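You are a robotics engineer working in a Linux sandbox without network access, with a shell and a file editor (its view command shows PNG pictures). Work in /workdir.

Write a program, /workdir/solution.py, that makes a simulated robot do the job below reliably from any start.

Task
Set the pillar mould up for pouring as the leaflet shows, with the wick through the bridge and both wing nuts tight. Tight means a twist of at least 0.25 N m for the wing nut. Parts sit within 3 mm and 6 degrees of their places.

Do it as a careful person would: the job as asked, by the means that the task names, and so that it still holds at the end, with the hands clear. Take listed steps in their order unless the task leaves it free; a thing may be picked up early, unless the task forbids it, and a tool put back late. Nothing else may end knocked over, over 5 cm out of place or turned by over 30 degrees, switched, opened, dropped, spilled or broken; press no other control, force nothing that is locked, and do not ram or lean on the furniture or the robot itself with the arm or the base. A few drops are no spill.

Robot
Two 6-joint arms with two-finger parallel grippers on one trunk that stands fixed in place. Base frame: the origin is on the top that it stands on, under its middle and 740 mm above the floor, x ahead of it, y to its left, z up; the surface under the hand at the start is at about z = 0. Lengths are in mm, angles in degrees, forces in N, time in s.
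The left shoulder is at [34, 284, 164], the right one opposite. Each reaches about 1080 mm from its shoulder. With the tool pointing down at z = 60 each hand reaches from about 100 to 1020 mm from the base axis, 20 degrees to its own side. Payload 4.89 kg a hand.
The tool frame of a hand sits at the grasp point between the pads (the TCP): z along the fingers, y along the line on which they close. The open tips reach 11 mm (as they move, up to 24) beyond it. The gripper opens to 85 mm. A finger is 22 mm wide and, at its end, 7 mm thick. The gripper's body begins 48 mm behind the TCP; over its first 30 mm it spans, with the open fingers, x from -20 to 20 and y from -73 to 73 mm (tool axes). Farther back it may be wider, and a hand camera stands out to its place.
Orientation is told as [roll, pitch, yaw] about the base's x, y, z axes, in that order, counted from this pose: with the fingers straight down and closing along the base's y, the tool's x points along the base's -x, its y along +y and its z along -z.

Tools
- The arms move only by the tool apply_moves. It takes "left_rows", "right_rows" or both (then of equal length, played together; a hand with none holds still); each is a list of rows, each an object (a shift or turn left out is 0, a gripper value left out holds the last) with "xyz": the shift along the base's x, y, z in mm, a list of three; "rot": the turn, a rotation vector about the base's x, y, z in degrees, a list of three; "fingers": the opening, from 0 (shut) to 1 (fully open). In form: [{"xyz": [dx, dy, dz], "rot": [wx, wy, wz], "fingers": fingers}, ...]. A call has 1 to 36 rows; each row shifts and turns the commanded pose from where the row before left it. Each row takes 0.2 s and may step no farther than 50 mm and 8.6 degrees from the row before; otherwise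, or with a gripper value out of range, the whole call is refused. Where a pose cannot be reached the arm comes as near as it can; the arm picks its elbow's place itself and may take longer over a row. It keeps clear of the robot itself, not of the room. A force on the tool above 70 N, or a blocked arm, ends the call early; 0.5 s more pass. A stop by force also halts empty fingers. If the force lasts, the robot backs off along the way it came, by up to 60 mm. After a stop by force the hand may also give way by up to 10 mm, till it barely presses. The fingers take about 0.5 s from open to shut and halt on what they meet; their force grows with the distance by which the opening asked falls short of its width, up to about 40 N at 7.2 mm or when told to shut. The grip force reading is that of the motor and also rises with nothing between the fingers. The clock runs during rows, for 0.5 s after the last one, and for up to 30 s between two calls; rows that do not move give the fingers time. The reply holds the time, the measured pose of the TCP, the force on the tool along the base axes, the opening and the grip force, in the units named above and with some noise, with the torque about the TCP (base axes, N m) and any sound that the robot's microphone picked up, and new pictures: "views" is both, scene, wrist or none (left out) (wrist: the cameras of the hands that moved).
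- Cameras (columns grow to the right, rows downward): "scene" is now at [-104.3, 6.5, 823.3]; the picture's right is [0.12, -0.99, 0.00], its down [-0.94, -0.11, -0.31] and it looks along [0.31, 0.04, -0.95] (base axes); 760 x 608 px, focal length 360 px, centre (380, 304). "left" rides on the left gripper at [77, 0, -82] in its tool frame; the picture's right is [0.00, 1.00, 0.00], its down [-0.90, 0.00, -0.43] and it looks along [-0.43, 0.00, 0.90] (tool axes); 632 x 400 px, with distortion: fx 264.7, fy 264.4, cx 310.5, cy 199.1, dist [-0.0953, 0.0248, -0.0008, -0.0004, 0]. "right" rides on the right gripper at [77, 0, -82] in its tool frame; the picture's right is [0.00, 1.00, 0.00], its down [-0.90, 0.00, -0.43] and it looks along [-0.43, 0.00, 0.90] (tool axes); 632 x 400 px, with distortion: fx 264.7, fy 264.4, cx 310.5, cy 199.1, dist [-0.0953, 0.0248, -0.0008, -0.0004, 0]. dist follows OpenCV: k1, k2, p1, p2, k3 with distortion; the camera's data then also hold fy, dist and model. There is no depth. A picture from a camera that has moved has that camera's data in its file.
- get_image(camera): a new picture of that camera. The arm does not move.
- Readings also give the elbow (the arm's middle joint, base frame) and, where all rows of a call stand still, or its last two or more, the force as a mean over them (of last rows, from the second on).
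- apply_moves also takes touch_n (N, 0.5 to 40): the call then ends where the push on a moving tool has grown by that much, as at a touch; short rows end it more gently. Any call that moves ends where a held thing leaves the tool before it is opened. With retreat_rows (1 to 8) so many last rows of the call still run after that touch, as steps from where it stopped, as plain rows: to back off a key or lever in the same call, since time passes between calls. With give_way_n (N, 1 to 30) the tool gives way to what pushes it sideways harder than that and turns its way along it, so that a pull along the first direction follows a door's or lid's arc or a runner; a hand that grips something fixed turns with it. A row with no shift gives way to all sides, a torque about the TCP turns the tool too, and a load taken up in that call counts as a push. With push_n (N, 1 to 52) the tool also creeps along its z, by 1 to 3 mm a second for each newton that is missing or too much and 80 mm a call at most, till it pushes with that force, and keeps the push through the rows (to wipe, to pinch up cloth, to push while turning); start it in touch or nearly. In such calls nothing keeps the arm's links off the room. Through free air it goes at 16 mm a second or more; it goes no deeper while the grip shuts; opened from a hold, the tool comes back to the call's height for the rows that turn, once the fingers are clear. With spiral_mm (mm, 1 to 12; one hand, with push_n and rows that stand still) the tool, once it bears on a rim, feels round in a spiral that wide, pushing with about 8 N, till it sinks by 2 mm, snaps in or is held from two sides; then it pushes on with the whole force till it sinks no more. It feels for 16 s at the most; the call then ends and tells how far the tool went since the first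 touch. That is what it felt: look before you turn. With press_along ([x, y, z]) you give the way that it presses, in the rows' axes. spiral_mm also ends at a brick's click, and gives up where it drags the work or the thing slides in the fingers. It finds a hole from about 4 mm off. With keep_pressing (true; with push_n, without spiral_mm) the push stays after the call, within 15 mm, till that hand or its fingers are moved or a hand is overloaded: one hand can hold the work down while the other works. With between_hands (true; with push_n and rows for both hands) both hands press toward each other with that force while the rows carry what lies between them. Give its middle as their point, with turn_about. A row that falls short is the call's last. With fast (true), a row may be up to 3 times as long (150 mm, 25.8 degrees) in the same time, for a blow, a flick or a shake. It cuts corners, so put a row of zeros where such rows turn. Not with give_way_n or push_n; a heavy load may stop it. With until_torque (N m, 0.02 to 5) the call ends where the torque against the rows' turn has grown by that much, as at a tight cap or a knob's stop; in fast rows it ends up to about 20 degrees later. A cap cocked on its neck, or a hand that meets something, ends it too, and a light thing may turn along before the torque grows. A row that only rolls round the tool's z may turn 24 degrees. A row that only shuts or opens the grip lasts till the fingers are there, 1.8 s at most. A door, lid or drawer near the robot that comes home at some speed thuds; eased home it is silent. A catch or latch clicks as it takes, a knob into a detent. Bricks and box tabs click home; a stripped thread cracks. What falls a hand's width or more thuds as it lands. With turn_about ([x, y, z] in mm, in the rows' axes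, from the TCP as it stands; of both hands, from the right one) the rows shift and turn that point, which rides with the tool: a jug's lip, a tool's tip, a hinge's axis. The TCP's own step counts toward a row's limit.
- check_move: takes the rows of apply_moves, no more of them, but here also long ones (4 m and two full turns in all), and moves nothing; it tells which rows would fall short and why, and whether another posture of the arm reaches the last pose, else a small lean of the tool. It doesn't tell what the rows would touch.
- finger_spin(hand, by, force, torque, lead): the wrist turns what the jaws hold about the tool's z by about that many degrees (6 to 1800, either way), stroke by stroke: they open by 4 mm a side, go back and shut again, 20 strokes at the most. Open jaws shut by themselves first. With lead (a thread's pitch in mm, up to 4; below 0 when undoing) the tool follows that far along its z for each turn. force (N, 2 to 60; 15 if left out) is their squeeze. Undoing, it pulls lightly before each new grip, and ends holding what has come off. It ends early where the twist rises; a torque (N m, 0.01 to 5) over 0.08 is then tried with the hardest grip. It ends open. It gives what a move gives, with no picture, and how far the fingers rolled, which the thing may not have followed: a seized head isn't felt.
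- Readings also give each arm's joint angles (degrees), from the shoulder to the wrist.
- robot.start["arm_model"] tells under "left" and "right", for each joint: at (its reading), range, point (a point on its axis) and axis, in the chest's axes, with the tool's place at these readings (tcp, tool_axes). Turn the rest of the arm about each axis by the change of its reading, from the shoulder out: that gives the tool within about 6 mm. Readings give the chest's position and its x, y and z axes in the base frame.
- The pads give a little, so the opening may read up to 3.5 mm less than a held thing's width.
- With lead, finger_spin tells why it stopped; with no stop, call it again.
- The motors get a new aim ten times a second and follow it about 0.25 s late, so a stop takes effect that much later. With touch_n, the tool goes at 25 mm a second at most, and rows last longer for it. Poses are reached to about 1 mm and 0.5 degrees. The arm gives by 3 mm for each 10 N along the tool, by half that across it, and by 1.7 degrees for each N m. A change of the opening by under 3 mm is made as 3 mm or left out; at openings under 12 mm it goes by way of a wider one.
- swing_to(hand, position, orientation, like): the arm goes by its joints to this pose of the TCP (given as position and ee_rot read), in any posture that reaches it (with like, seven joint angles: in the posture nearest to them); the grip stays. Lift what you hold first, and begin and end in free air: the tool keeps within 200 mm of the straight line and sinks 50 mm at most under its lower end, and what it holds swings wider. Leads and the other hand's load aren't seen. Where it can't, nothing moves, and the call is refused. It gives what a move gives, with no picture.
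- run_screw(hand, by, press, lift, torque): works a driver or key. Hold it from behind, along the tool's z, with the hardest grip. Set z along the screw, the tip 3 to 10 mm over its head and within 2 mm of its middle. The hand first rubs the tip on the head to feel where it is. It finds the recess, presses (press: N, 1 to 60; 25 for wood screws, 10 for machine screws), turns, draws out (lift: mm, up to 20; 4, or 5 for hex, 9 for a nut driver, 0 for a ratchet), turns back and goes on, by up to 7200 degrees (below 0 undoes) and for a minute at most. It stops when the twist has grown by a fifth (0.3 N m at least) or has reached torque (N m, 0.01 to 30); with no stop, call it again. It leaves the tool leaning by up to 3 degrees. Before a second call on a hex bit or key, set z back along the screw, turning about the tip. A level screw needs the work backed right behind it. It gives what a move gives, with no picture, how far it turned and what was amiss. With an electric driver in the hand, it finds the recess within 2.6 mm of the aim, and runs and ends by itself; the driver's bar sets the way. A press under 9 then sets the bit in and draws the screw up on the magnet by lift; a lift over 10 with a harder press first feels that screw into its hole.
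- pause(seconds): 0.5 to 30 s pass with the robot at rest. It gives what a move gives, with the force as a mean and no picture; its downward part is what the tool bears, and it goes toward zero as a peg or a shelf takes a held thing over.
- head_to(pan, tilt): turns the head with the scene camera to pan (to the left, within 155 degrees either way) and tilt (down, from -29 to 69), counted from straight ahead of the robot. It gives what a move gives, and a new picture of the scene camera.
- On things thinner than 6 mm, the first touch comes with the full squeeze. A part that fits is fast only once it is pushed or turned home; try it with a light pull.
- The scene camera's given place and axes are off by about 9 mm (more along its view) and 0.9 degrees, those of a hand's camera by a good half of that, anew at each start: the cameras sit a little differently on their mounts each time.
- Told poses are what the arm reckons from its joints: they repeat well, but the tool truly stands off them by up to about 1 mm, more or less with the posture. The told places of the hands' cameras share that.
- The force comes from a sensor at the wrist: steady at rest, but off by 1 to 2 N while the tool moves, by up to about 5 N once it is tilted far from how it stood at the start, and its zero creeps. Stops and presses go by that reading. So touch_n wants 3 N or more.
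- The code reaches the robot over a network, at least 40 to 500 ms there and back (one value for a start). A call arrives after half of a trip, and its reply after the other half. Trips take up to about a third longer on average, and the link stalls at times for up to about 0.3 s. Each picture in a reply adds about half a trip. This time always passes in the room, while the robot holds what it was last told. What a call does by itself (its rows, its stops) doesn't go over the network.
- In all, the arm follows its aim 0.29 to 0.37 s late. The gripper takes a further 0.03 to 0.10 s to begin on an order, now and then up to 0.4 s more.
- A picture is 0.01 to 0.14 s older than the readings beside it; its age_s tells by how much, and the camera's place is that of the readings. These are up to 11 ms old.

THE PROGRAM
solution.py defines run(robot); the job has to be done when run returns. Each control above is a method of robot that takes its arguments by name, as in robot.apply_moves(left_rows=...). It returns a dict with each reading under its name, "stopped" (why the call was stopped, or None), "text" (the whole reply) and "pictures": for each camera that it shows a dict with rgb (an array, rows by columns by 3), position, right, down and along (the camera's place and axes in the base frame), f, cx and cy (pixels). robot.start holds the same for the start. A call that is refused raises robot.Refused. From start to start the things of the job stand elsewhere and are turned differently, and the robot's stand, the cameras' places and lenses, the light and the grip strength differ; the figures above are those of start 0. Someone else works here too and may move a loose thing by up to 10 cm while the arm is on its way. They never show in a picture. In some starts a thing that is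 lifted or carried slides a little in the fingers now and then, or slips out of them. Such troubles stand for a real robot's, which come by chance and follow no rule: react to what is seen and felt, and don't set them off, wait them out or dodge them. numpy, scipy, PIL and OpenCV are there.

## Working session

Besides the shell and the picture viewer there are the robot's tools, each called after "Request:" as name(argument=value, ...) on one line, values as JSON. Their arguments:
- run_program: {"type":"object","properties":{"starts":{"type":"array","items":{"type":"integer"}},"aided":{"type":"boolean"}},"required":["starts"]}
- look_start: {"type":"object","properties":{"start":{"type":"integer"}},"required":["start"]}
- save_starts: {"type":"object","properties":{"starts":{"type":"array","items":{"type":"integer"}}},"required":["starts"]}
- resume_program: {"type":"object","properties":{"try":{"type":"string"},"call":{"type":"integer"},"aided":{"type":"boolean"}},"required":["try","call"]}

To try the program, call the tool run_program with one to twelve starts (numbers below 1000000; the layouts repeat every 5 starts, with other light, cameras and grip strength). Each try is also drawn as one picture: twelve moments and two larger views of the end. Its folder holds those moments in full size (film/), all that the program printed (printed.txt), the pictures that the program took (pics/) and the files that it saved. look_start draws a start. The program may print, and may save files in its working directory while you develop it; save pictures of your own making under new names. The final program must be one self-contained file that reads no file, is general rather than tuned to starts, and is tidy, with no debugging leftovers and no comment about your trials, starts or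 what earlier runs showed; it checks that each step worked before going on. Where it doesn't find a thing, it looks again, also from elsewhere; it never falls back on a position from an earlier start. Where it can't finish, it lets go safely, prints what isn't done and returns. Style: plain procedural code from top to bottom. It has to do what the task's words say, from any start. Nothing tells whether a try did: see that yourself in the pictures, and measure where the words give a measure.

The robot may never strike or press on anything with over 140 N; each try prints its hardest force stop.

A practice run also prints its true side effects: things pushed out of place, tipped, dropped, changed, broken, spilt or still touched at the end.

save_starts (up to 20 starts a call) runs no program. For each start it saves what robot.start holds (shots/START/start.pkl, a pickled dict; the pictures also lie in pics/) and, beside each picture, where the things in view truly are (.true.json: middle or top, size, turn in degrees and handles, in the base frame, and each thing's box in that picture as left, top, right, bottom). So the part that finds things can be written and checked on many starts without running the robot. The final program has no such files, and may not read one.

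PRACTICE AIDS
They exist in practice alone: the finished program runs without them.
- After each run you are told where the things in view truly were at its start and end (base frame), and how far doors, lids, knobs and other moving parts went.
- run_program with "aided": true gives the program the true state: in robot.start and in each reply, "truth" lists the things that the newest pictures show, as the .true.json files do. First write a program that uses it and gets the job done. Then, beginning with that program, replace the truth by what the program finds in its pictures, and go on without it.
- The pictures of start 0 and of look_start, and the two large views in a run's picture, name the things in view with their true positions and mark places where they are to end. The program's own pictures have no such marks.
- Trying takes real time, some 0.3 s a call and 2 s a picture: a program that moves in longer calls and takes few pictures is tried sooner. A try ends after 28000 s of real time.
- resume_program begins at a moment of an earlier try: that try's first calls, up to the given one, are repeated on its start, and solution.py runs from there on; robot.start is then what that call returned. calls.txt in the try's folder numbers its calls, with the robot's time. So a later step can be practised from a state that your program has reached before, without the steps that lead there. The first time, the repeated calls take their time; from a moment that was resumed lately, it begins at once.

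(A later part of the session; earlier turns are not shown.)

Request:
run_program(starts=[6,7,8,9,10,11,12,13], aided=true)

```text
start 6: the program ran to its end; ended at 719 s after 328 calls; force stops 0; side effects: none; picture: runs/021_start6/film.png
truly, at the start (base frame, mm): mould stand middle [201.0, 7.0, 71.0], turned -57.0 degrees; pink mould seal middle [175.0, 294.0, 23.0], turned -110.0 degrees; long wick middle [147.0, 215.0, 66.0], turned -110.0 degrees; mould shell middle [267.0, 267.0, 57.0], turned -110.0 degrees; mould shell middle [237.0, 184.0, 57.0], turned -110.0 degrees; orange clamp band middle [105.0, -184.0, 20.0], turned -84.0 degrees; blue pouring collar middle [115.0, -276.0, 23.0], turned -84.0 degrees; wick bridge middle [195.0, -221.0, 24.0], turned -84.0 degrees; wing nut middle [34.0, -198.0, 22.0], turned -84.0 degrees; wing nut middle [42.0, -278.0, 22.0], turned -84.0 degrees; pillar mould leaflet middle [483.0, 58.0, 133.0], turned -88.0 degrees; shell board middle [211.0, 240.0, 7.0], turned -110.0 degrees
truly, at the end (base frame, mm): mould stand middle [201.0, 7.0, 71.0], turned -57.0 degrees; pink mould seal middle [201.0, 7.0, 24.0], turned -149.0 degrees; long wick middle [201.0, 6.0, 84.0], turned -119.0 degrees; mould shell middle [190.0, 0.0, 62.0], turned 122.0 degrees; mould shell middle [213.0, 14.0, 62.0], turned -58.0 degrees; orange clamp band middle [201.0, 6.0, 69.0], turned -15.0 degrees; blue pouring collar middle [201.0, 7.0, 110.0], turned -49.0 degrees; wick bridge middle [201.0, 7.0, 125.0], turned -57.0 degrees; wing nut middle [231.0, -40.0, 139.0], turned 28.0 degrees; wing nut middle [171.0, 54.0, 139.0], turned 25.0 degrees; pillar mould leaflet middle [483.0, 58.0, 133.0],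 turned -88.0 degrees; shell board middle [211.0, 240.0, 7.0], turned -110.0 degrees
The mould is set up and both wing nuts are tight.

start 7: the program ran to its end; ended at 826 s after 333 calls; force stops 0; side effects: none; picture: runs/021_start7/film.png
truly, at the start (base frame, mm): mould stand middle [148.0, 25.0, 71.0], turned -90.0 degrees; pink mould seal middle [89.0, 267.0, 23.0], turned -81.0 degrees; long wick middle [102.0, 184.0, 66.0], turned -81.0 degrees; mould shell middle [183.0, 287.0, 57.0], turned -81.0 degrees; mould shell middle [196.0, 200.0, 57.0], turned -81.0 degrees; orange clamp band middle [99.0, -139.0, 20.0], turned -87.0 degrees; blue pouring collar middle [104.0, -231.0, 23.0], turned -87.0 degrees; wick bridge middle [188.0, -180.0, 24.0], turned -87.0 degrees; wing nut middle [28.0, -149.0, 22.0], turned -87.0 degrees; wing nut middle [32.0, -229.0, 22.0], turned -87.0 degrees; pillar mould leaflet middle [482.0, -74.0, 133.0], turned -82.0 degrees
truly, at the end (base frame, mm): mould stand middle [148.0, 26.0, 71.0], turned -90.0 degrees; pink mould seal middle [148.0, 27.0, 24.0], turned -94.0 degrees; long wick middle [148.0, 26.0, 84.0], turned -122.0 degrees; mould shell middle [134.0, 27.0, 62.0], turned 89.0 degrees; mould shell middle [162.0, 26.0, 62.0], turned -90.0 degrees; orange clamp band middle [148.0, 26.0, 69.0], turned -132.0 degrees; blue pouring collar middle [148.0, 26.0, 110.0], turned -133.0 degrees; wick bridge middle [148.0, 26.0, 125.0], turned -90.0 degrees; wing nut middle [147.0, -30.0, 139.0], turned 29.0 degrees; wing nut middle [148.0, 82.0, 139.0], turned 30.0 degrees; pillar mould leaflet middle [482.0, -74.0, 133.0], turned -82.0 degrees; shell board middle [146.0, 237.0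, 7.0], turned -81.0 degrees
seal: the arm fell short
seal: the arm fell short
The mould is set up and both wing nuts are tight.

start 8: the program ran to its end; ended at 753 s after 339 calls; force stops 0; side effects: none; picture: runs/021_start8/film.png
truly, at the start (base frame, mm): mould stand middle [152.0, 19.0, 71.0], turned -88.0 degrees; pink mould seal middle [162.0, 298.0, 23.0], turned -100.0 degrees; long wick middle [147.0, 216.0, 66.0], turned -100.0 degrees; mould shell middle [258.0, 287.0, 57.0], turned -100.0 degrees; mould shell middle [242.0, 200.0, 57.0], turned -100.0 degrees; orange clamp band middle [169.0, -139.0, 20.0], turned -100.0 degrees; blue pouring collar middle [154.0, -230.0, 23.0], turned -100.0 degrees; wick bridge middle [246.0, -199.0, 24.0], turned -100.0 degrees; wing nut middle [97.0, -133.0, 22.0], turned -100.0 degrees; wing nut middle [84.0, -212.0, 22.0], turned -100.0 degrees; pillar mould leaflet middle [476.0, 30.0, 133.0], turned -101.0 degrees; shell board middle [207.0, 252.0, 7.0], turned -100.0 degrees; collar board middle [170.0, -186.0, 11.0], turned -100.0 degrees
truly, at the end (base frame, mm): mould stand middle [152.0, 20.0, 71.0], turned -88.0 degrees; pink mould seal middle [152.0, 19.0, 24.0], turned -140.0 degrees; long wick middle [152.0, 20.0, 84.0], turned -140.0 degrees; mould shell middle [139.0, 19.0, 62.0], turned 92.0 degrees; mould shell middle [166.0, 20.0, 62.0], turned -88.0 degrees; orange clamp band middle [153.0, 20.0, 69.0], turned -68.0 degrees; blue pouring collar middle [152.0, 20.0, 110.0], turned -128.0 degrees; wick bridge middle [153.0, 20.0, 125.0], turned -88.0 degrees; wing nut middle [154.0, -36.0, 139.0], turned 28.0 degrees; wing nut middle [150.0, 76.0, 139.0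], turned 26.0 degrees; pillar mould leaflet middle [476.0, 30.0, 133.0], turned -101.0 degrees; shell board middle [207.0, 252.0, 7.0], turned -100.0 degrees
nut: it is not where it was seen
The mould is set up and both wing nuts are tight.

start 9: the program ran to its end; ended at 511 s after 226 calls; force stops 0; side effects: mould shell is still touched; picture: runs/021_start9/film.png
truly, at the start (base frame, mm): mould stand middle [143.0, 19.0, 71.0], turned -90.0 degrees; pink mould seal middle [151.0, 292.0, 23.0], turned -103.0 degrees; long wick middle [132.0, 210.0, 66.0], turned -103.0 degrees; mould shell middle [246.0, 277.0, 57.0], turned -103.0 degrees; mould shell middle [226.0, 191.0, 57.0], turned -103.0 degrees; orange clamp band middle [91.0, -157.0, 20.0], turned -74.0 degrees; blue pouring collar middle [116.0, -246.0, 23.0], turned -74.0 degrees; wick bridge middle [186.0, -178.0, 24.0], turned -74.0 degrees; wing nut middle [23.0, -183.0, 22.0], turned -74.0 degrees; pillar mould leaflet middle [462.0, 125.0, 133.0], turned -81.0 degrees
truly, at the end (base frame, mm): mould stand middle [143.0, 19.0, 71.0], turned -90.0 degrees; pink mould seal middle [143.0, 18.0, 25.0], turned 170.0 degrees; long wick middle [143.0, 18.0, 85.0], turned -145.0 degrees; mould shell middle [93.0, 6.0, 53.0], turned 92.0 degrees; mould shell middle [157.0, 18.0, 62.0], turned -90.0 degrees; orange clamp band middle [91.0, -157.0, 20.0], turned -74.0 degrees; blue pouring collar middle [116.0, -246.0, 23.0], turned -74.0 degrees; wick bridge middle [186.0, -178.0, 24.0], turned -74.0 degrees; wing nut middle [23.0, -183.0, 22.0], turned -74.0 degrees; wing nut middle [46.0, -260.0, 22.0], turned -74.0 degrees; collar board middle [111.0, -199.0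, 11.0], turned -74.0 degrees; shell board middle [193.0, 244.0, 7.0], turned -103.0 degrees; pillar mould leaflet middle [462.0, 125.0, 133.0], turned -81.0 degrees
shell: the arm was stopped on its way: stopped in row 5 (right hand): the held thing left the tool; the commanded pose is now the measured one
shell: the arm was stopped on its way: stopped in row 5 (right hand): the held thing left the tool; the commanded pose is now the measured one
shell: the stand was not found
shell: the stand was not found
Not done: shell, band, collar, bridge, nut, nut

start 10: the program ran to its end; ended at 1005 s after 420 calls; force stops 1, the hardest at 70 N; side effects: none; picture: runs/021_start10/film.png
truly, at the start (base frame, mm): mould stand middle [188.0, 30.0, 71.0], turned -85.0 degrees; pink mould seal middle [113.0, 287.0, 23.0], turned -86.0 degrees; long wick middle [119.0, 203.0, 66.0], turned -86.0 degrees; mould shell middle [208.0, 300.0, 57.0], turned -86.0 degrees; mould shell middle [215.0, 212.0, 57.0], turned -86.0 degrees; orange clamp band middle [103.0, -167.0, 20.0], turned -83.0 degrees; blue pouring collar middle [113.0, -259.0, 23.0], turned -83.0 degrees; wick bridge middle [193.0, -203.0, 24.0], turned -83.0 degrees; wing nut middle [32.0, -182.0, 22.0], turned -83.0 degrees; wing nut middle [41.0, -261.0, 22.0], turned -83.0 degrees; pillar mould leaflet middle [441.0, 61.0, 133.0], turned -101.0 degrees
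truly, at the end (base frame, mm): mould stand middle [180.0, 35.0, 71.0], turned -92.0 degrees; pink mould seal middle [180.0, 35.0, 24.0], turned -100.0 degrees; long wick middle [180.0, 35.0, 84.0], turned -104.0 degrees; mould shell middle [166.0, 36.0, 62.0], turned 88.0 degrees; mould shell middle [194.0, 35.0, 62.0], turned -92.0 degrees; orange clamp band middle [180.0, 35.0, 69.0], turned -56.0 degrees; blue pouring collar middle [180.0, 35.0, 110.0], turned -83.0 degrees; wick bridge middle [180.0, 35.0, 125.0], turned -92.0 degrees; wing nut middle [178.0, -21.0, 139.0], turned 29.0 degrees; wing nut middle [181.0, 91.0, 139.0], turned 32.0 degrees; pillar mould leaflet middle [441.0, 61.0, 133.0], turned -101.0 degrees; shell board middle [168.0, 253.0, 7.0], turned -86.0 degrees
seal: the arm was stopped on its way: stopped in row 7 (right hand): the force on the tool passed its limit at 70 N (the readings are from after the stop); the commanded pose is now the measured one
seal: the arm was stopped on its way: stopped in row 8 (right hand): the held thing left the tool; the commanded pose is now the measured one
The mould is set up and both wing nuts are tight.

start 11: the program ran to its end; ended at 791 s after 342 calls; force stops 0; side effects: none; picture: runs/021_start11/film.png
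truly, at the start (base frame, mm): mould stand middle [201.0, 7.0, 71.0], turned -57.0 degrees; pink mould seal middle [175.0, 294.0, 23.0], turned -110.0 degrees; long wick middle [147.0, 215.0, 66.0], turned -110.0 degrees; mould shell middle [267.0, 267.0, 57.0], turned -110.0 degrees; mould shell middle [237.0, 184.0, 57.0], turned -110.0 degrees; orange clamp band middle [105.0, -184.0, 20.0], turned -84.0 degrees; wick bridge middle [195.0, -221.0, 24.0], turned -84.0 degrees; wing nut middle [34.0, -198.0, 22.0], turned -84.0 degrees; pillar mould leaflet middle [483.0, 58.0, 133.0], turned -88.0 degrees
truly, at the end (base frame, mm): mould stand middle [200.0, 8.0, 71.0], turned -57.0 degrees; pink mould seal middle [201.0, 9.0, 24.0], turned -147.0 degrees; long wick middle [200.0, 9.0, 84.0], turned -118.0 degrees; mould shell middle [189.0, 1.0, 62.0], turned 123.0 degrees; mould shell middle [212.0, 16.0, 62.0], turned -57.0 degrees; orange clamp band middle [201.0, 9.0, 69.0], turned -51.0 degrees; blue pouring collar middle [201.0, 9.0, 110.0], turned -20.0 degrees; wick bridge middle [201.0, 8.0, 125.0], turned -57.0 degrees; wing nut middle [231.0, -39.0, 139.0], turned 30.0 degrees; wing nut middle [170.0, 56.0, 139.0], turned 28.0 degrees; pillar mould leaflet middle [483.0, 58.0, 133.0], turned -88.0 degrees; shell board middle [211.0, 241.0, 7.0], turned -110.0 degrees
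The mould is set up and both wing nuts are tight.

start 12: the program ran to its end; ended at 751 s after 341 calls; force stops 0; side effects: none; picture: runs/021_start12/film.png
truly, at the start (base frame, mm): mould stand middle [148.0, 25.0, 71.0], turned -90.0 degrees; pink mould seal middle [89.0, 267.0, 23.0], turned -81.0 degrees; long wick middle [102.0, 184.0, 66.0], turned -81.0 degrees; mould shell middle [183.0, 287.0, 57.0], turned -81.0 degrees; mould shell middle [196.0, 200.0, 57.0], turned -81.0 degrees; orange clamp band middle [99.0, -139.0, 20.0], turned -87.0 degrees; blue pouring collar middle [104.0, -231.0, 23.0], turned -87.0 degrees; wick bridge middle [188.0, -180.0, 24.0], turned -87.0 degrees; wing nut middle [28.0, -149.0, 22.0], turned -87.0 degrees; wing nut middle [32.0, -229.0, 22.0], turned -87.0 degrees; pillar mould leaflet middle [482.0, -74.0, 133.0], turned -82.0 degrees
truly, at the end (base frame, mm): mould stand middle [145.0, 26.0, 71.0], turned -90.0 degrees; pink mould seal middle [146.0, 26.0, 24.0], turned -90.0 degrees; long wick middle [145.0, 25.0, 84.0], turned -122.0 degrees; mould shell middle [132.0, 26.0, 62.0], turned 90.0 degrees; mould shell middle [159.0, 26.0, 62.0], turned -90.0 degrees; orange clamp band middle [146.0, 25.0, 69.0], turned -133.0 degrees; blue pouring collar middle [145.0, 25.0, 110.0], turned -118.0 degrees; wick bridge middle [146.0, 25.0, 125.0], turned -90.0 degrees; wing nut middle [145.0, -30.0, 139.0], turned 27.0 degrees; wing nut middle [146.0, 82.0, 139.0], turned 33.0 degrees; pillar mould leaflet middle [482.0, -74.0, 133.0], turned -82.0 degrees; shell board middle [146.0, 237.0, 7.0], turned -81.0 degrees
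seal: the arm fell short
collar: it is not where it was seen
The mould is set up and both wing nuts are tight.

start 13: the program ran to its end; ended at 730 s after 330 calls; force stops 0; side effects: none; picture: runs/021_start13/film.png
truly, at the start (base frame, mm): mould stand middle [152.0, 19.0, 71.0], turned -88.0 degrees; pink mould seal middle [162.0, 298.0, 23.0], turned -100.0 degrees; long wick middle [147.0, 216.0, 66.0], turned -100.0 degrees; mould shell middle [258.0, 287.0, 57.0], turned -100.0 degrees; mould shell middle [242.0, 200.0, 57.0], turned -100.0 degrees; orange clamp band middle [169.0, -139.0, 20.0], turned -100.0 degrees; blue pouring collar middle [154.0, -230.0, 23.0], turned -100.0 degrees; wick bridge middle [246.0, -199.0, 24.0], turned -100.0 degrees; wing nut middle [97.0, -133.0, 22.0], turned -100.0 degrees; wing nut middle [84.0, -212.0, 22.0], turned -100.0 degrees; pillar mould leaflet middle [476.0, 30.0, 133.0], turned -101.0 degrees; shell board middle [207.0, 252.0, 7.0], turned -100.0 degrees
truly, at the end (base frame, mm): mould stand middle [153.0, 20.0, 71.0], turned -88.0 degrees; pink mould seal middle [153.0, 20.0, 24.0], turned -140.0 degrees; long wick middle [153.0, 19.0, 84.0], turned -139.0 degrees; mould shell middle [140.0, 19.0, 62.0], turned 92.0 degrees; mould shell middle [167.0, 20.0, 62.0], turned -88.0 degrees; orange clamp band middle [153.0, 20.0, 69.0], turned -63.0 degrees; blue pouring collar middle [153.0, 20.0, 110.0], turned -98.0 degrees; wick bridge middle [153.0, 20.0, 125.0], turned -89.0 degrees; wing nut middle [154.0, -36.0, 139.0], turned 29.0 degrees; wing nut middle [151.0, 76.0, 139.0], turned 24.0 degrees; pillar mould leaflet middle [476.0, 30.0, 133.0], turned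 -101.0 degrees; shell board middle [207.0, 252.0, 7.0], turned -100.0 degrees
The mould is set up and both wing nuts are tight.
```

```bash
cd /workdir; for s in 7 12; do echo "#### $s"; grep -n -B14 -A6 TROUBLE runs/021_start$s/log.txt | cut -c1-210 | head -75; done
```

```text
#### 7
6-LOOK 004_seal_calibrate t 27.1 [184.  71. 240.] yaw 45 w 85.2
7-LOOK 005_seal_calibrate t 30.0 [153.7  30.3 190.3] yaw 90 w 85.2
8-   fit calibrate stand q 0.93 [148.7  25.7   0. ] moved [-5.3 -5.1  0. ] [ 0.   0.  -1.7] err [0.7 0.7 0. ] yaw 0 tilt 0
9-   fit calibrate stand q 0.87 [148.6  25.6   0. ] moved [ 0.  -0.1  0. ] [0.  0.  0.1] err [0.6 0.6 0. ] yaw 0 tilt 0
10-LOOK 006_seal_survey t 33.8 [150.3 229.9 289.9] yaw 90 w 85.2
11-   fit find seal q 0.94 [ 89.9 266.7  12. ] moved [-0.6  1.2  0. ] [0. 0. 0.] err [ 0.9 -0.3  0. ] yaw 81 tilt 0
12-   fit find seal q 0.67 [ 88.1 269.9   0. ] moved [ 0.6 -0.1  0. ] [0. 0. 0.] err [ -0.9   2.9 -12. ] yaw 81 tilt 0
13-   fit find shell q 0.92 [183.2 198.3  12. ] moved [-0.2  0.4  0. ] [ 0.   0.  -0.4] err [0.7 0.5 0. ] yaw 1 tilt 0
14-   fit find shell q 0.77 [170.1 285.2  12. ] moved [0.2 0.2 0. ] [ 0.   0.  -3.1] err [0.6 0.3 0. ] yaw -2 tilt 0
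15-   fit find shell q 0.82 [186.1 200.7   0. ] moved [ 1.1 -0.5  0. ] [0. 0. 8.] err [  3.6   2.9 -12. ] yaw 9 tilt 0
16-   fit find shell q 0.71 [172.  290.3   0. ] moved [ 0.4 -0.8  0. ] [ 0.   0.  -4.8] err [  2.5   5.4 -12. ] yaw -4 tilt 0
17-   fit find wick q 0.73 [102.6 183.8  12. ] moved [ 0.1 -0.7  0. ] [0. 0. 0.] err [ 0.6 -0.2  0. ] yaw 81 tilt 0
18-   fit find wick q 0.60 [101.3 184.7   0. ] moved [0.3 0.2 0. ] [0. 0. 0.] err [ -0.7   0.7 -12. ] yaw 81 tilt 0
19-   PLAN seal yaw 60 lean [0. 0. 0.] gap 14
20:TROUBLE seal RuntimeError('the arm fell short')
21-===== seal
22-LOOK 007_seal_survey t 48.5 [150.4 230.3 289.5] yaw 90 w 85.2
23-   fit find seal q 0.91 [ 89.7 266.7  12. ] moved [0.7 1.2 0. ] [0. 0. 0.] err [ 0.7 -0.3  0. ] yaw 81 tilt 0
24-   fit find seal q 0.70 [ 87.9 269.9   0. ] moved [ 0.4 -0.1  0. ] [0. 0. 0.] err [ -1.1   2.9 -12. ] yaw 81 tilt 0
25-   fit find shell q 0.92 [183.  198.3  12. ] moved [-0.5  0.4  0. ] [0.  0.  0.1] err [0.5 0.4 0. ] yaw 1 tilt 0
26-   fit find shell q 0.76 [169.8 285.2  12. ] moved [-0.1  0.2  0. ] [ 0.   0.  -3.6] err [0.3 0.3 0. ] yaw -3 tilt 0
27-   fit find shell q 0.36 [210.2 179.8  12. ] moved [-0.9  1.   0. ] [0.  0.  7.3] err [ 27.7 -18.1   0. ] yaw -32 tilt 0
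28-   fit find shell q 0.80 [185.9 200.6   0. ] moved [ 0.8 -0.6  0. ] [0.  0.  9.2] err [  3.4   2.7 -12. ] yaw 10 tilt 0
29-   fit find shell q 0.72 [171.7 290.    0. ] moved [ 0. -1.  0.] [ 0.   0.  -5.1] err [  2.2   5.2 -12. ] yaw -4 tilt 0
30-   fit find wick q 0.74 [102.3 183.8  12. ] moved [-0.2  0.8  0. ] [0. 0. 0.] err [ 0.3 -0.2  0. ] yaw 81 tilt 0
31-   fit find wick q 0.58 [101.  184.7   0. ] moved [0.  0.2 0. ] [0. 0. 0.] err [ -1.    0.7 -12. ] yaw 81 tilt 0
32-   PLAN seal yaw 60 lean [0. 0. 0.] gap 14
33:TROUBLE seal RuntimeError('the arm fell short')
34-===== seal
35-LOOK 008_seal_survey t 63.8 [150.2 230.4 290.1] yaw 90 w 85.2
36-   fit find seal q 0.93 [ 89.9 266.6  12. ] moved [-0.6  1.1  0. ] [0. 0. 0.] err [ 0.9 -0.4  0. ] yaw 81 tilt 0
37-   fit find seal q 0.69 [ 88.  269.8   0. ] moved [ 0.5 -0.2  0. ] [0. 0. 0.] err [ -1.    2.8 -12. ] yaw 81 tilt 0
38-   fit find shell q 0.93 [183.1 198.1  12. ] moved [-0.3  0.2  0. ] [ 0.   0.  -0.3] err [0.6 0.3 0. ] yaw 1 tilt 0
39-   fit find shell q 0.77 [170. 285.  12.] moved [ 0. -0.  0.] [ 0.   0.  -2.8] err [0.5 0.1 0. ] yaw -2 tilt 0
#### 12
7-LOOK 005_seal_calibrate t 26.5 [152.8  27.  190.6] yaw 90 w 85.1
8-   fit calibrate stand q 0.91 [148.4  25.4   0. ] moved [-8.  -3.9  0. ] [ 0.   0.  -1.5] err [0.4 0.4 0. ] yaw 0 tilt 0
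9-   fit calibrate stand q 0.85 [148.2  25.3   0. ] moved [ 0.1 -0.1  0. ] [0.  0.  0.1] err [0.2 0.3 0. ] yaw 1 tilt 0
10-LOOK 006_seal_survey t 30.3 [149.5 229.9 290.3] yaw 90 w 85.1
11-   fit find seal q 0.89 [ 89.3 266.4  12. ] moved [0.3 0.9 0. ] [0. 0. 0.] err [ 0.3 -0.6  0. ] yaw 81 tilt 0
12-   fit find seal q 0.64 [ 87.5 269.4   0. ] moved [ 0.  -0.6  0. ] [0. 0. 0.] err [ -1.5   2.4 -12. ] yaw 81 tilt 0
13-   fit find shell q 0.92 [182.7 198.3  12. ] moved [-0.7  0.4  0. ] [ 0.  0. -1.] err [0.2 0.4 0. ] yaw -0 tilt 0
14-   fit find shell q 0.79 [169.4 285.   12. ] moved [ 0.9 -0.2  0. ] [ 0.   0.  -2.6] err [-0.1  0.1  0. ] yaw -2 tilt 0
15-   fit find shell q 0.84 [185.7 200.2   0. ] moved [ 0.5 -0.9  0. ] [0.  0.  3.7] err [  3.1   2.4 -12. ] yaw 5 tilt 0
16-   fit find shell q 0.73 [171.3 289.7   0. ] moved [-0.5 -1.3  0. ] [ 0.   0.  -4.1] err [  1.7   4.8 -12. ] yaw -3 tilt 0
17-   fit find shell q 0.36 [214.1 181.6   0. ] moved [-1.7  0.6  0. ] [ 0.  0. 19.] err [ 31.6 -16.3 -12. ] yaw -30 tilt 0
18-   fit find wick q 0.75 [102.3 183.5  12. ] moved [-0.2  0.5  0. ] [0. 0. 0.] err [ 0.3 -0.5  0. ] yaw 81 tilt 0
19-   fit find wick q 0.57 [101.  184.2   0. ] moved [-0.  -0.3  0. ] [0. 0. 0.] err [ -1.    0.2 -12. ] yaw 81 tilt 0
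20-   PLAN seal yaw 60 lean [0. 0. 0.] gap 14
21:TROUBLE seal RuntimeError('the arm fell short')
22-===== seal
23-LOOK 007_seal_survey t 45.2 [150.1 230.3 289.7] yaw 89 w 85.1
24-   fit find seal q 0.91 [ 89.4 266.   12. ] moved [0.4 0.5 0. ] [0. 0. 0.] err [ 0.4 -1.   0. ] yaw 81 tilt 0
25-   fit find seal q 0.71 [ 87.6 269.1   0. ] moved [ 0.1 -0.9  0. ] [0. 0. 0.] err [ -1.4   2.1 -12. ] yaw 81 tilt 0
26-   fit find shell q 0.95 [182.8 198.   12. ] moved [-0.7  0.1  0. ] [ 0.   0.  -0.4] err [0.2 0.1 0. ] yaw 1 tilt 0
27-   fit find shell q 0.80 [169.4 284.8  12. ] moved [ 0.8 -0.4  0. ] [ 0.   0.  -2.4] err [-0.1 -0.1  0. ] yaw -1 tilt 0
--
214-   fit find collar q 0.76 [ 105.  -230.9   12. ] moved [-0.5 -0.4  0. ] [0. 0. 0.] err [1.  0.1 0. ] yaw 87 tilt 0
215-   fit find collar q 0.70 [ 103.7 -234.5    0. ] moved [-0.3 -1.   0. ] [0. 0. 0.] err [ -0.3  -3.5 -12. ] yaw 87 tilt 0
216-   fit find nut q 0.64 [  33.5 -228.6   12. ] moved [ 1.1 -0.   0. ] [0.  0.  2.2] err [1.5 0.4 0. ] yaw -1 tilt 0
217-   fit find nut q 0.53 [  28.8 -148.8   12. ] moved [-0.7 -0.2  0. ] [0.  0.  3.7] err [0.8 0.2 0. ] yaw 1 tilt 0
218-   fit find nut q 0.56 [  29.5 -231.2    0. ] moved [ 0.5 -1.1  0. ] [ 0.   0.  -7.2] err [ -2.5  -2.2 -12. ] yaw -0 tilt 0
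219-   fit find nut q 0.49 [  24.7 -148.8    0. ] moved [ 0.8 -1.3  0. ] [0.  0.  3.1] err [ -3.3   0.2 -12. ] yaw 0 tilt 0
220-   PLAN collar yaw -45 lean [0. 0. 0.] gap 22
221-LOOK 051_collar_pick t 341.0 [ 144.4 -227.7  175.3] yaw -45 w 73.9
222-   fit find collar q 0.80 [ 105.4 -230.5   12. ] moved [-0.1 -0.1  0. ] [0. 0. 0.] err [1.4 0.5 0. ] yaw 87 tilt 0
223-   fit find collar q 0.49 [ 104.9 -234.4    0. ] moved [ 0.8 -1.   0. ] [0. 0. 0.] err [  0.9  -3.4 -12. ] yaw 87 tilt 0
224-LOOK 052_collar_pick t 343.2 [ 105.2 -230.1   72.9] yaw -45 w 73.9
225-   fit pick collar q 0.45 [ 105.4 -230.5   12. ] moved [ 0. -0.  0.] [0. 0. 0.] err [  5.4 -57.5   0. ] yaw 88 tilt 0
226-   fit pick collar q 0.22 [ 107.8 -232.1    0. ] moved [ 2.3 -1.6  0. ] [0. 0. 0.] err [  7.8 -59.1 -12. ] yaw 88 tilt 0
227-   fit refit collar q 0.00 [ 103.4 -231.    12. ] moved [-2.  -0.5  0. ] [0. 0. 0.] err [  3.4 -58.    0. ] yaw 88 tilt 0
228:TROUBLE collar RuntimeError('it is not where it was seen')
229-===== collar
230-LOOK 053_collar_survey t 349.6 [ 149.7 -229.9  290.5] yaw -90 w 85.1
231-   fit find bridge q 0.66 [ 187.9 -179.2   20. ] moved [-0.4 -1.6  0. ] [0.  0.  1.6] err [-0.1  0.8  0. ] yaw 1 tilt 0
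232-   fit find bridge q 0.36 [ 186.6 -160.    20. ] moved [-1.5 -1.3  0. ] [0.  0.  1.5] err [-1.4 20.   0. ] yaw 0 tilt 0
233-   fit find bridge q 0.52 [ 189.2 -180.    12. ] moved [ 0.5 -0.4  0. ] [0.  0.  1.6] err [ 1.2  0.  -8. ] yaw 1 tilt 0
234-   fit find bridge q 0.40 [ 190.9 -181.5    0. ] moved [ 0.4 -0.1  0. ] [0.  0.  1.5] err [  2.9  -1.5 -20. ] yaw 1 tilt 0
```

```bash
cd /workdir; for s in 10; do echo "#### $s"; sed -n 1,130p runs/021_start$s/log.txt | cut -c1-210 ; done
```

```text
#### 10
===== seal
LOOK 000_seal_calibrate t 14.1 [230.7   0.3 290.1] yaw -0 w 85.2
LOOK 001_seal_calibrate t 16.8 [213.1  24.9 200.4] yaw -0 w 85.2
LOOK 002_seal_calibrate t 19.6 [212.6 -15.  189.2] yaw -50 w 85.2
LOOK 003_seal_calibrate t 22.5 [202.9  94.5 200.3] yaw 0 w 85.2
LOOK 004_seal_calibrate t 25.1 [222.9  75.8 239.9] yaw 45 w 85.2
LOOK 005_seal_calibrate t 27.7 [192.3  35.  190. ] yaw 90 w 85.2
   fit calibrate stand q 0.92 [188.   29.4   0. ] moved [-4.9 -4.5  0. ] [ 0.   0.  -0.6] err [ 0.  -0.6  0. ] yaw 0 tilt 0
   fit calibrate stand q 0.86 [188.1  29.4   0. ] moved [-0.1  0.   0. ] [0.  0.  0.2] err [ 0.1 -0.6  0. ] yaw 1 tilt 0
LOOK 006_seal_survey t 31.6 [150.1 230.1 289.8] yaw 90 w 85.2
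   fit find seal q 0.88 [112.9 285.9  12. ] moved [-0.1  0.9  0. ] [0. 0. 0.] err [-0.1 -1.1  0. ] yaw 86 tilt 0
   fit find seal q 0.67 [111.9 290.    0. ] moved [0.4 0.5 0. ] [0. 0. 0.] err [ -1.1   3.  -12. ] yaw 86 tilt 0
   fit find shell q 0.85 [200.7 210.5  12. ] moved [0.7 0.5 0. ] [0.  0.  5.9] err [-0.7 -0.5  0. ] yaw 2 tilt 0
   fit find shell q 0.77 [194.5 298.2  12. ] moved [0.5 1.2 0. ] [0.  0.  2.9] err [ 0.1 -0.9  0. ] yaw -1 tilt 0
   fit find shell q 0.39 [223.2 185.6  12. ] moved [-1.1  2.5  0. ] [ 0.   0.  10.5] err [ 21.9 -25.4   0. ] yaw -33 tilt 0
   fit find shell q 0.76 [204.4 213.5   0. ] moved [-0.1  0.5  0. ] [ 0.   0.  13.1] err [  3.    2.4 -12. ] yaw 19 tilt 0
   fit find shell q 0.74 [197.1 303.7   0. ] moved [ 0.1 -0.8  0. ] [0.  0.  1.7] err [  2.7   4.7 -12. ] yaw -2 tilt 0
   fit find shell q 0.40 [227.4 186.2   0. ] moved [-1.8  2.7  0. ] [0.  0.  9.9] err [ 26.  -24.8 -12. ] yaw -34 tilt 0
   fit find wick q 0.81 [119.  202.8  12. ] moved [0.  0.3 0. ] [0. 0. 0.] err [ 0.  -0.2  0. ] yaw 86 tilt 0
   fit find wick q 0.81 [118.1 204.6   0. ] moved [-0.9  0.6  0. ] [0. 0. 0.] err [ -0.9   1.6 -12. ] yaw 86 tilt 0
   PLAN seal yaw 105 lean [ 0.  0. -0.] gap 11
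LOOK 007_seal_pick t 41.4 [ 77.3 302.4 175.4] yaw 105 w 58.0
   fit find seal q 0.84 [113. 286.  12.] moved [1.2 1.1 0. ] [0. 0. 0.] err [ 0. -1.  0.] yaw 86 tilt 0
   fit find seal q 0.51 [112.3 289.8   0. ] moved [0.5 0.4 0. ] [0. 0. 0.] err [ -0.7   2.8 -12. ] yaw 86 tilt 0
LOOK 008_seal_pick t 43.9 [113.9 285.8  82.3] yaw 105 w 58.0
   fit pick seal q 0.82 [113.1 286.1  12. ] moved [0.1 0.1 0. ] [0. 0. 0.] err [ 0.1 -0.9  0. ] yaw 86 tilt 0
   fit pick seal q 0.41 [112.4 289.8   0. ] moved [-0.7  3.8  0. ] [0. 0. 0.] err [ -0.6   2.8 -12. ] yaw 86 tilt 0
   fit refit seal q 0.84 [113.2 286.1  12. ] moved [0.1 0.1 0. ] [0. 0. 0.] err [ 0.2 -0.9  0. ] yaw 86 tilt 0
LOOK 009_seal_pick t 48.1 [113.2 285.8  47.8] yaw 105 w 58.0
   fit refit seal q 0.76 [113.3 286.1  12. ] moved [ 0.  -0.1  0. ] [0. 0. 0.] err [ 0.3 -0.9  0. ] yaw 86 tilt 0
   grip 3 ok [113.4 285.9  48.5] yaw 105 F [-0.6  0.4  2.4] Tz -0.02 w 40.8 
LOOK 010_seal_put t 58.0 [188.   29.2 192.3] yaw 54 w 40.8
   fit follow_held seal q 0.51 [187.9  29.  155.8] moved [ 0.1 -0.5 -0. ] [ 0. -0. -0.] err [-0.1 -0.   0.8] yaw 86 tilt 0
   fit follow_held seal q 0.73 [186.9  27.9 157. ] moved [ 0.4 -1.9  1.3] [-2.1 -0.6  0. ] err [-1.1 -1.1  2. ] yaw 86 tilt 0
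   HELD seal [ -1.9   0.1 -35.2] [  -2.3    1.5 -105. ] true [ -0.4  -0.1 -37.3] yaw 169 tilt 0
   fit follow_stand stand q 0.81 [187.9  29.4   0. ] moved [-0.  -0.2  0. ] [ 0.  0. -0.] err [-0.1 -0.6  0. ] yaw 1 tilt 0
LOOK 011_seal_put t 60.5 [188.6  30.   65.2] yaw 54 w 40.8
   fit follow_held seal q 0.64 [187.8  29.3  29.9] moved [ 0.2 -0.5 -0. ] [-0. -0. -0.] err [-1.2 -1.7  2.9] yaw 86 tilt 2
   fit follow_held seal q 0.64 [188.1  29.7  29.3] moved [ 0.1  0.1 -0.6] [ 0.4  0.1 -0. ] err [-0.9 -1.3  2.3] yaw 86 tilt 2
   HELD seal [ -2.4   0.1 -35.2] [  -2.3    1.5 -105. ] true [ -0.4   0.1 -38.2] yaw 169 tilt 2
   fit follow_stand stand q 0.73 [188.   29.3   0. ] moved [0.2 0.1 0. ] [0.  0.  0.1] err [-0.  -0.7  0. ] yaw 1 tilt 0
   sink 21 stopped in row 12 (right hand): the force on the tool changed by as mu [188.6  28.7  57.1] yaw 54 F [-1.1  0.3  0.7] Tz -0.02 w 40.8 
   sink 12 stopped in row 5 (right hand): the force on the tool changed by as muc [188.5  28.6  56. ] yaw 54 F [-0.4  0.5  0.5] Tz -0.01 w 40.8 
LOOK 012_seal_put t 73.4 [188.9  29.3 190.2] yaw 53 w 40.8
   fit follow_held seal q 0.27 [187.4  28.3 154.9] moved [-0.1 -0.7 -0. ] [ 0.  0. -0.] err [-2.6 -2.7  5.9] yaw 87 tilt 10
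   fit follow_held seal q 0.72 [190.1  31.5 155. ] moved [-0.9  3.4  0.1] [ 8.8  2.4 -0. ] err [0.1 0.5 6. ] yaw 87 tilt 10
   HELD seal [  1.1   0.  -35.3] [   6.1   -4.9 -104.9] true [  0.4  -0.2 -41.2] yaw 169 tilt 10
   fit follow_stand stand q 0.82 [188.   29.4   0. ] moved [-0.1  0.1  0. ] [ 0.   0.  -0.1] err [ 0.  -0.6  0. ] yaw 1 tilt 0
LOOK 013_seal_put t 75.8 [189.9  31.5  66. ] yaw 54 w 40.8
   fit follow_held seal q 0.76 [187.9  28.9  30.9] moved [ 0.1 -0.3  0. ] [ 0.  0. -0.] err [-1.1 -1.1  1.9] yaw 87 tilt 2
   fit follow_held seal q 0.82 [187.9  28.9  30.7] moved [ 0.2 -0.3 -0.1] [-0.7 -0.2  0. ] err [-1.1 -1.1  1.7] yaw 87 tilt 2
   HELD seal [  0.8  -0.  -35.3] [   6.1   -4.9 -104.9] true [  2.5  -0.3 -37. ] yaw 169 tilt 2
   fit follow_stand stand q 0.83 [187.7  29.5   0. ] moved [-0.2 -0.3  0. ] [ 0.   0.  -0.1] err [-0.3 -0.5  0. ] yaw 0 tilt 0
   sink 20 stopped in row 13 (right hand): the force on the tool changed by as mu [189.3  32.1  56.1] yaw 53 F [-0.7  1.1  0.6] Tz -0.02 w 40.8 
   sink 11 stopped in row 5 (right hand): the force on the tool changed by as muc [189.6  31.9  54.5] yaw 53 F [0.1 0.2 0.2] Tz 0.00 w 40.8 
LOOK 014_seal_put t 88.7 [189.4  32.8 190.1] yaw 53 w 40.8
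   fit follow_held seal q 0.20 [187.2  30.3 155. ] moved [-0.2 -0.  -0. ] [-0. -0. -0.] err [-0.8 -1.7  6. ] yaw 86 tilt 11
   fit follow_held seal q 0.78 [189.1  32.7 155.6] moved [-0.9  2.9  0.6] [10.4  2.8 -0. ] err [1.1 0.7 6.6] yaw 86 tilt 11
   HELD seal [  3.7   0.1 -34.3] [  16.   -12.5 -104.1] true [  3.3   0.5 -41. ] yaw 170 tilt 11
   fit follow_stand stand q 0.89 [188.   29.4   0. ] moved [0.1 0.2 0. ] [0.  0.  0.2] err [-0.  -0.6  0. ] yaw 1 tilt 0
LOOK 015_seal_put t 91.2 [191.8  33.9  65.3] yaw 54 w 40.8
   fit follow_held seal q 0.75 [187.7  29.1  31.4] moved [-0.  -0.1  0. ] [ 0. -0.  0.] err [-0.3  0.1  1.4] yaw 86 tilt 1
   fit follow_held seal q 0.75 [187.7  29.1  31.4] moved [-0.  -0.1  0. ] [ 0.1  0.  -0. ] err [-0.3  0.1  1.4] yaw 86 tilt 1
   HELD seal [  3.6   0.1 -34.3] [  16.   -12.5 -104.1] true [  4.1  -0.2 -35.6] yaw 170 tilt 1
   fit follow_stand stand q 0.76 [187.6  29.7   0. ] moved [-0.3 -0.3  0. ] [ 0.   0.  -0.3] err [ 0.6 -0.3  0. ] yaw 0 tilt 0
   sink 20 stopped in row 4 (right hand): the force on the tool changed by as muc [191.9  34.8  62. ] yaw 53 F [-2.4 -4.2 -0.3] Tz 0.16 w 40.8 
   sink 18 stopped in row 2 (right hand): the force on the tool changed by as muc [192.3  35.   62.7] yaw 53 F [-2.9 -5.   3. ] Tz 0.18 w 40.8 
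LOOK 016_seal_put t 101.8 [192.5  34.6 188.5] yaw 54 w 40.8
   fit follow_held seal q 0.76 [188.1  29.  154.8] moved [ 0.1 -0.2  0.1] [ 0. -0. -0.] err [-0.9 -1.   1.8] yaw 86 tilt 0
   fit follow_held seal q 0.74 [188.1  29.1 154.4] moved [ 0.1 -0.1 -0.3] [ 0.1  0.  -0. ] err [-0.9 -0.9  1.4] yaw 86 tilt 0
   HELD seal [  3.4   0.1 -34.3] [  16.   -12.5 -104.1] true [  5.2  -0.1 -35.6] yaw 169 tilt 0
   fit follow_stand stand q 0.22 [186.1  32.4   0. ] moved [-2.8 -1.2  0. ] [0.  0.  0.8] err [ 6.1 -2.6  0. ] yaw 8 tilt 0
LOOK 017_seal_follow_stand t 106.1 [230.4   0.6 289.7] yaw 0 w 40.8
   fit find stand q 0.87 [180.   33.9   0. ] moved [ 0.1 -1.   0. ] [0.  0.  0.5] err [ 0.  -1.1  0. ] yaw 0 tilt 0
LOOK 018_seal_put t 110.6 [184.7  38.9 188.7] yaw 46 w 40.8
   fit follow_held seal q 0.72 [179.9  34.1 154.9] moved [-0.1  0.3 -0.1] [-0.  0.  0.] err [-0.1  0.1  0.9] yaw 86 tilt 0
   fit follow_held seal q 0.55 [180.1  34.2 156.8] moved [-0.1  0.5  1.8] [ 4.7  1.3 -0. ] err [0.1 0.2 2.8] yaw 86 tilt 0
   HELD seal [  3.7   0.1 -34.3] [  16.   -12.5 -104.1] true [  4.   -0.  -35.1] yaw 170 tilt 0
   fit follow_stand stand q 0.88 [179.7  34.2   0. ] moved [-0.3 -0.3  0. ] [0.  0.  0.1] err [-0.3 -0.8  0. ] yaw 1 tilt 0
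   go 7 stopped in row 7 (right hand): the force on the tool passed its limit  [184.   38.5  71.6] yaw 46 F [-1.  0.  3.] Tz 0.05 w 40.8 
TROUBLE seal RuntimeError('the arm was stopped on its way: stopped in row 7 (right hand): the force on the tool passed its limit at 70 N (the readings are from after the stop); the commanded pose is now the mea
   sink 24 stopped in row 17 (right hand): the force on the tool changed by as mu [113.9 287.1  54.1] yaw 105 F [0.1 0.4 1. ] Tz -0.02 w 40.8 
   grip 3 ok [114.2 286.5  54. ] yaw 105 F [-0.2  0.6  0.8] Tz -0.01 w 58.4 
===== seal
LOOK 019_seal_survey t 130.8 [149.6 230.2 290.3] yaw 90 w 85.2
   fit find seal q 0.93 [112.4 290.4  12. ] moved [0.9 0.9 0. ] [0. 0. 0.] err [-0.6 -0.6  0. ] yaw 85 tilt 0
   fit find seal q 0.77 [111.1 294.7   0. ] moved [-0.4 -0.8  0. ] [0. 0. 0.] err [ -1.9   3.7 -12. ] yaw 85 tilt 0
   fit find shell q 0.92 [200.5 210.5  12. ] moved [0.5 0.5 0. ] [0. 0. 5.] err [-0.9 -0.6  0. ] yaw 1 tilt 0
   fit find shell q 0.77 [194.1 298.   12. ] moved [0.1 1.  0. ] [0.  0.  2.8] err [-0.2 -1.1  0. ] yaw -1 tilt 0
   fit find shell q 0.86 [204.1 213.4   0. ] moved [-0.4  0.4  0. ] [ 0.  0. -4.] err [  2.7   2.3 -12. ] yaw 2 tilt 0
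   fit find shell q 0.71 [197.  303.7   0. ] moved [ 0.  -0.8  0. ] [0.  0.  1.1] err [  2.6   4.6 -12. ] yaw -3 tilt 0
   fit find wick q 0.79 [118.6 202.7  12. ] moved [-0.4  0.2  0. ] [0. 0. 0.] err [-0.4 -0.3  0. ] yaw 86 tilt 0
   fit find wick q 0.70 [117.7 204.3   0. ] moved [0.2 0.3 0. ] [0. 0. 0.] err [ -1.3   1.3 -12. ] yaw 86 tilt 0
   PLAN seal yaw 150 lean [0. 0. 0.] gap 23
LOOK 020_seal_pick t 141.4 [ 76.8 276.5 174.9] yaw 150 w 58.4
   fit find seal q 0.86 [112.5 290.6  12. ] moved [-0.4  1.2  0. ] [0. 0. 0.] err [-0.5 -0.4  0. ] yaw 85 tilt 0
   fit find seal q 0.58 [111.5 294.9   0. ] moved [0.2 0.9 0. ] [0. 0. 0.] err [ -1.5   3.9 -12. ] yaw 85 tilt 0
LOOK 021_seal_pick t 143.9 [112.4 290.8  83.4] yaw 150 w 58.4
   fit pick seal q 0.84 [112.5 290.6  12. ] moved [ 0.1 -0.   0. ] [0. 0. 0.] err [-0.5 -0.4  0. ] yaw 85 tilt 0
   fit pick seal q 0.43 [111.2 294.7   0. ] moved [-1.3  4.1  0. ] [0. 0. 0.] err [ -1.8   3.7 -12. ] yaw 85 tilt 0
   fit refit seal q 0.81 [112.6 290.6  12. ] moved [ 0.1 -0.   0. ] [0. 0. 0.] err [-0.4 -0.4  0. ] yaw 85 tilt 0
LOOK 022_seal_pick t 147.9 [112.6 290.8  49.9] yaw 150 w 58.4
   fit refit seal q 0.81 [112.8 290.6  12. ] moved [0.2 0.  0. ] [0. 0. 0.] err [-0.2 -0.4  0. ] yaw 85 tilt 0
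   grip 3 ok [112.6 290.9  50.7] yaw 150 F [-0.7 -0.1  3.7] Tz 0.00 w 40.8 
LOOK 023_seal_put t 161.3 [180.6  34.2 193.5] yaw 46 w 40.8
   fit follow_held seal q 0.58 [180.   33.6 154.8] moved [ 0.5 -0.4  0. ] [ 0. -0.  0.] err [ 0.  -0.4 -0.2] yaw 87 tilt 0
   fit follow_held seal q 0.77 [179.3  32.8 155.7] moved [ 1.4 -0.9  0.9] [-0.9 -1.6 -0. ] err [-0.7 -1.2  0.7] yaw 87 tilt 0
   HELD seal [ -2.    0.1 -37.8] [  -2.2    0.7 -149.8] true [ -0.6   0.4 -38.5] yaw 125 tilt 0
   fit follow_stand stand q 0.81 [180.   34.3   0. ] moved [-0.   0.3  0. ] [ 0.   0.  -0.2] err [ 0.  -0.7  0. ] yaw 0 tilt 0
   go 8 stopped in row 8 (right hand): the held thing left the tool; the comma [180.3  35.1  68.2] yaw 46 F [-0.2  0.5  1. ] Tz 0.00 w 38.0 
TROUBLE seal RuntimeError('the arm was stopped on its way: stopped in row 8 (right hand): the held thing left the tool; the commanded pose is now the measured one')
===== seal
LOOK 024_seal_survey t 170.0 [150.2 230.7 290.1] yaw 90 w 84.8
   fit find shell q 0.91 [200.6 210.2  12. ] moved [0.6 0.2 0. ] [0.  0.  5.6] err [ 0.2 -0.8  0. ] yaw 2 tilt 0
   fit find shell q 0.77 [194.4 297.9  12. ] moved [0.4 0.9 0. ] [0.  0.  2.7] err [-0.  -1.1  0. ] yaw -1 tilt 0
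   fit find shell q 0.85 [204.2 213.1   0. ] moved [-0.3  0.1  0. ] [ 0.   0.  -3.8] err [  3.8   2.  -12. ] yaw 2 tilt 0
   fit find shell q 0.72 [197.1 303.5   0. ] moved [ 0.1 -1.   0. ] [0.  0.  1.4] err [  2.7   4.4 -12. ] yaw -3 tilt 0
   fit find wick q 0.80 [118.9 202.4  12. ] moved [-0.1 -0.1  0. ] [0. 0. 0.] err [-0.1 -0.6  0. ] yaw 86 tilt 0
   fit find wick q 0.82 [118. 204.   0.] moved [-1.  0.  0.] [0. 0. 0.] err [ -1.   1. -12.] yaw 86 tilt 0
LOOK 025_seal_survey t 178.1 [240.  269.5 290.6] yaw 70 w 84.8
   fit find shell q 0.79 [200.6 210.4  12. ] moved [-0.8  0.5  0. ] [ 0.   0.  -4.2] err [ 0.2 -0.7  0. ] yaw 2 tilt 0
   fit find shell q 0.82 [194.2 298.3  12. ] moved [0.2 1.3 0. ] [0.  0.  4.7] err [-0.2 -0.8  0. ] yaw 1 tilt 0
   fit find shell q 0.82 [201.3 211.6   0. ] moved [-0.2  0.1  0. ] [ 0.   0.  -3.5] err [  0.9   0.5 -12. ] yaw 2 tilt 0
   fit find shell q 0.73 [194.6 302.4   0. ] moved [ 0.6 -0.6  0. ] [0.  0.  2.4] err [  0.2   3.3 -12. ] yaw -2 tilt 0
   fit find wick q 0.80 [119.  202.3  12. ] moved [ 0.  -0.2  0. ] [0. 0. 0.] err [ 0.  -0.7  0. ] yaw 86 tilt 0
   fit find wick q 0.80 [116.2 202.5   0. ] moved [ 0.2 -0.   0. ] [0. 0. 0.] err [ -2.8  -0.5 -12. ] yaw 86 tilt 0
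LOOK 026_seal_calibrate t 201.9 [229.7   0.4 289.8] yaw 0 w 85.2
LOOK 027_seal_calibrate t 204.3 [201.6  26.3 200.3] yaw -0 w 85.2
LOOK 028_seal_calibrate t 207.0 [200.4  65.7 189.7] yaw 50 w 85.2
LOOK 029_seal_calibrate t 209.8 [191.5 -43.6 200. ] yaw -0 w 85.2
```

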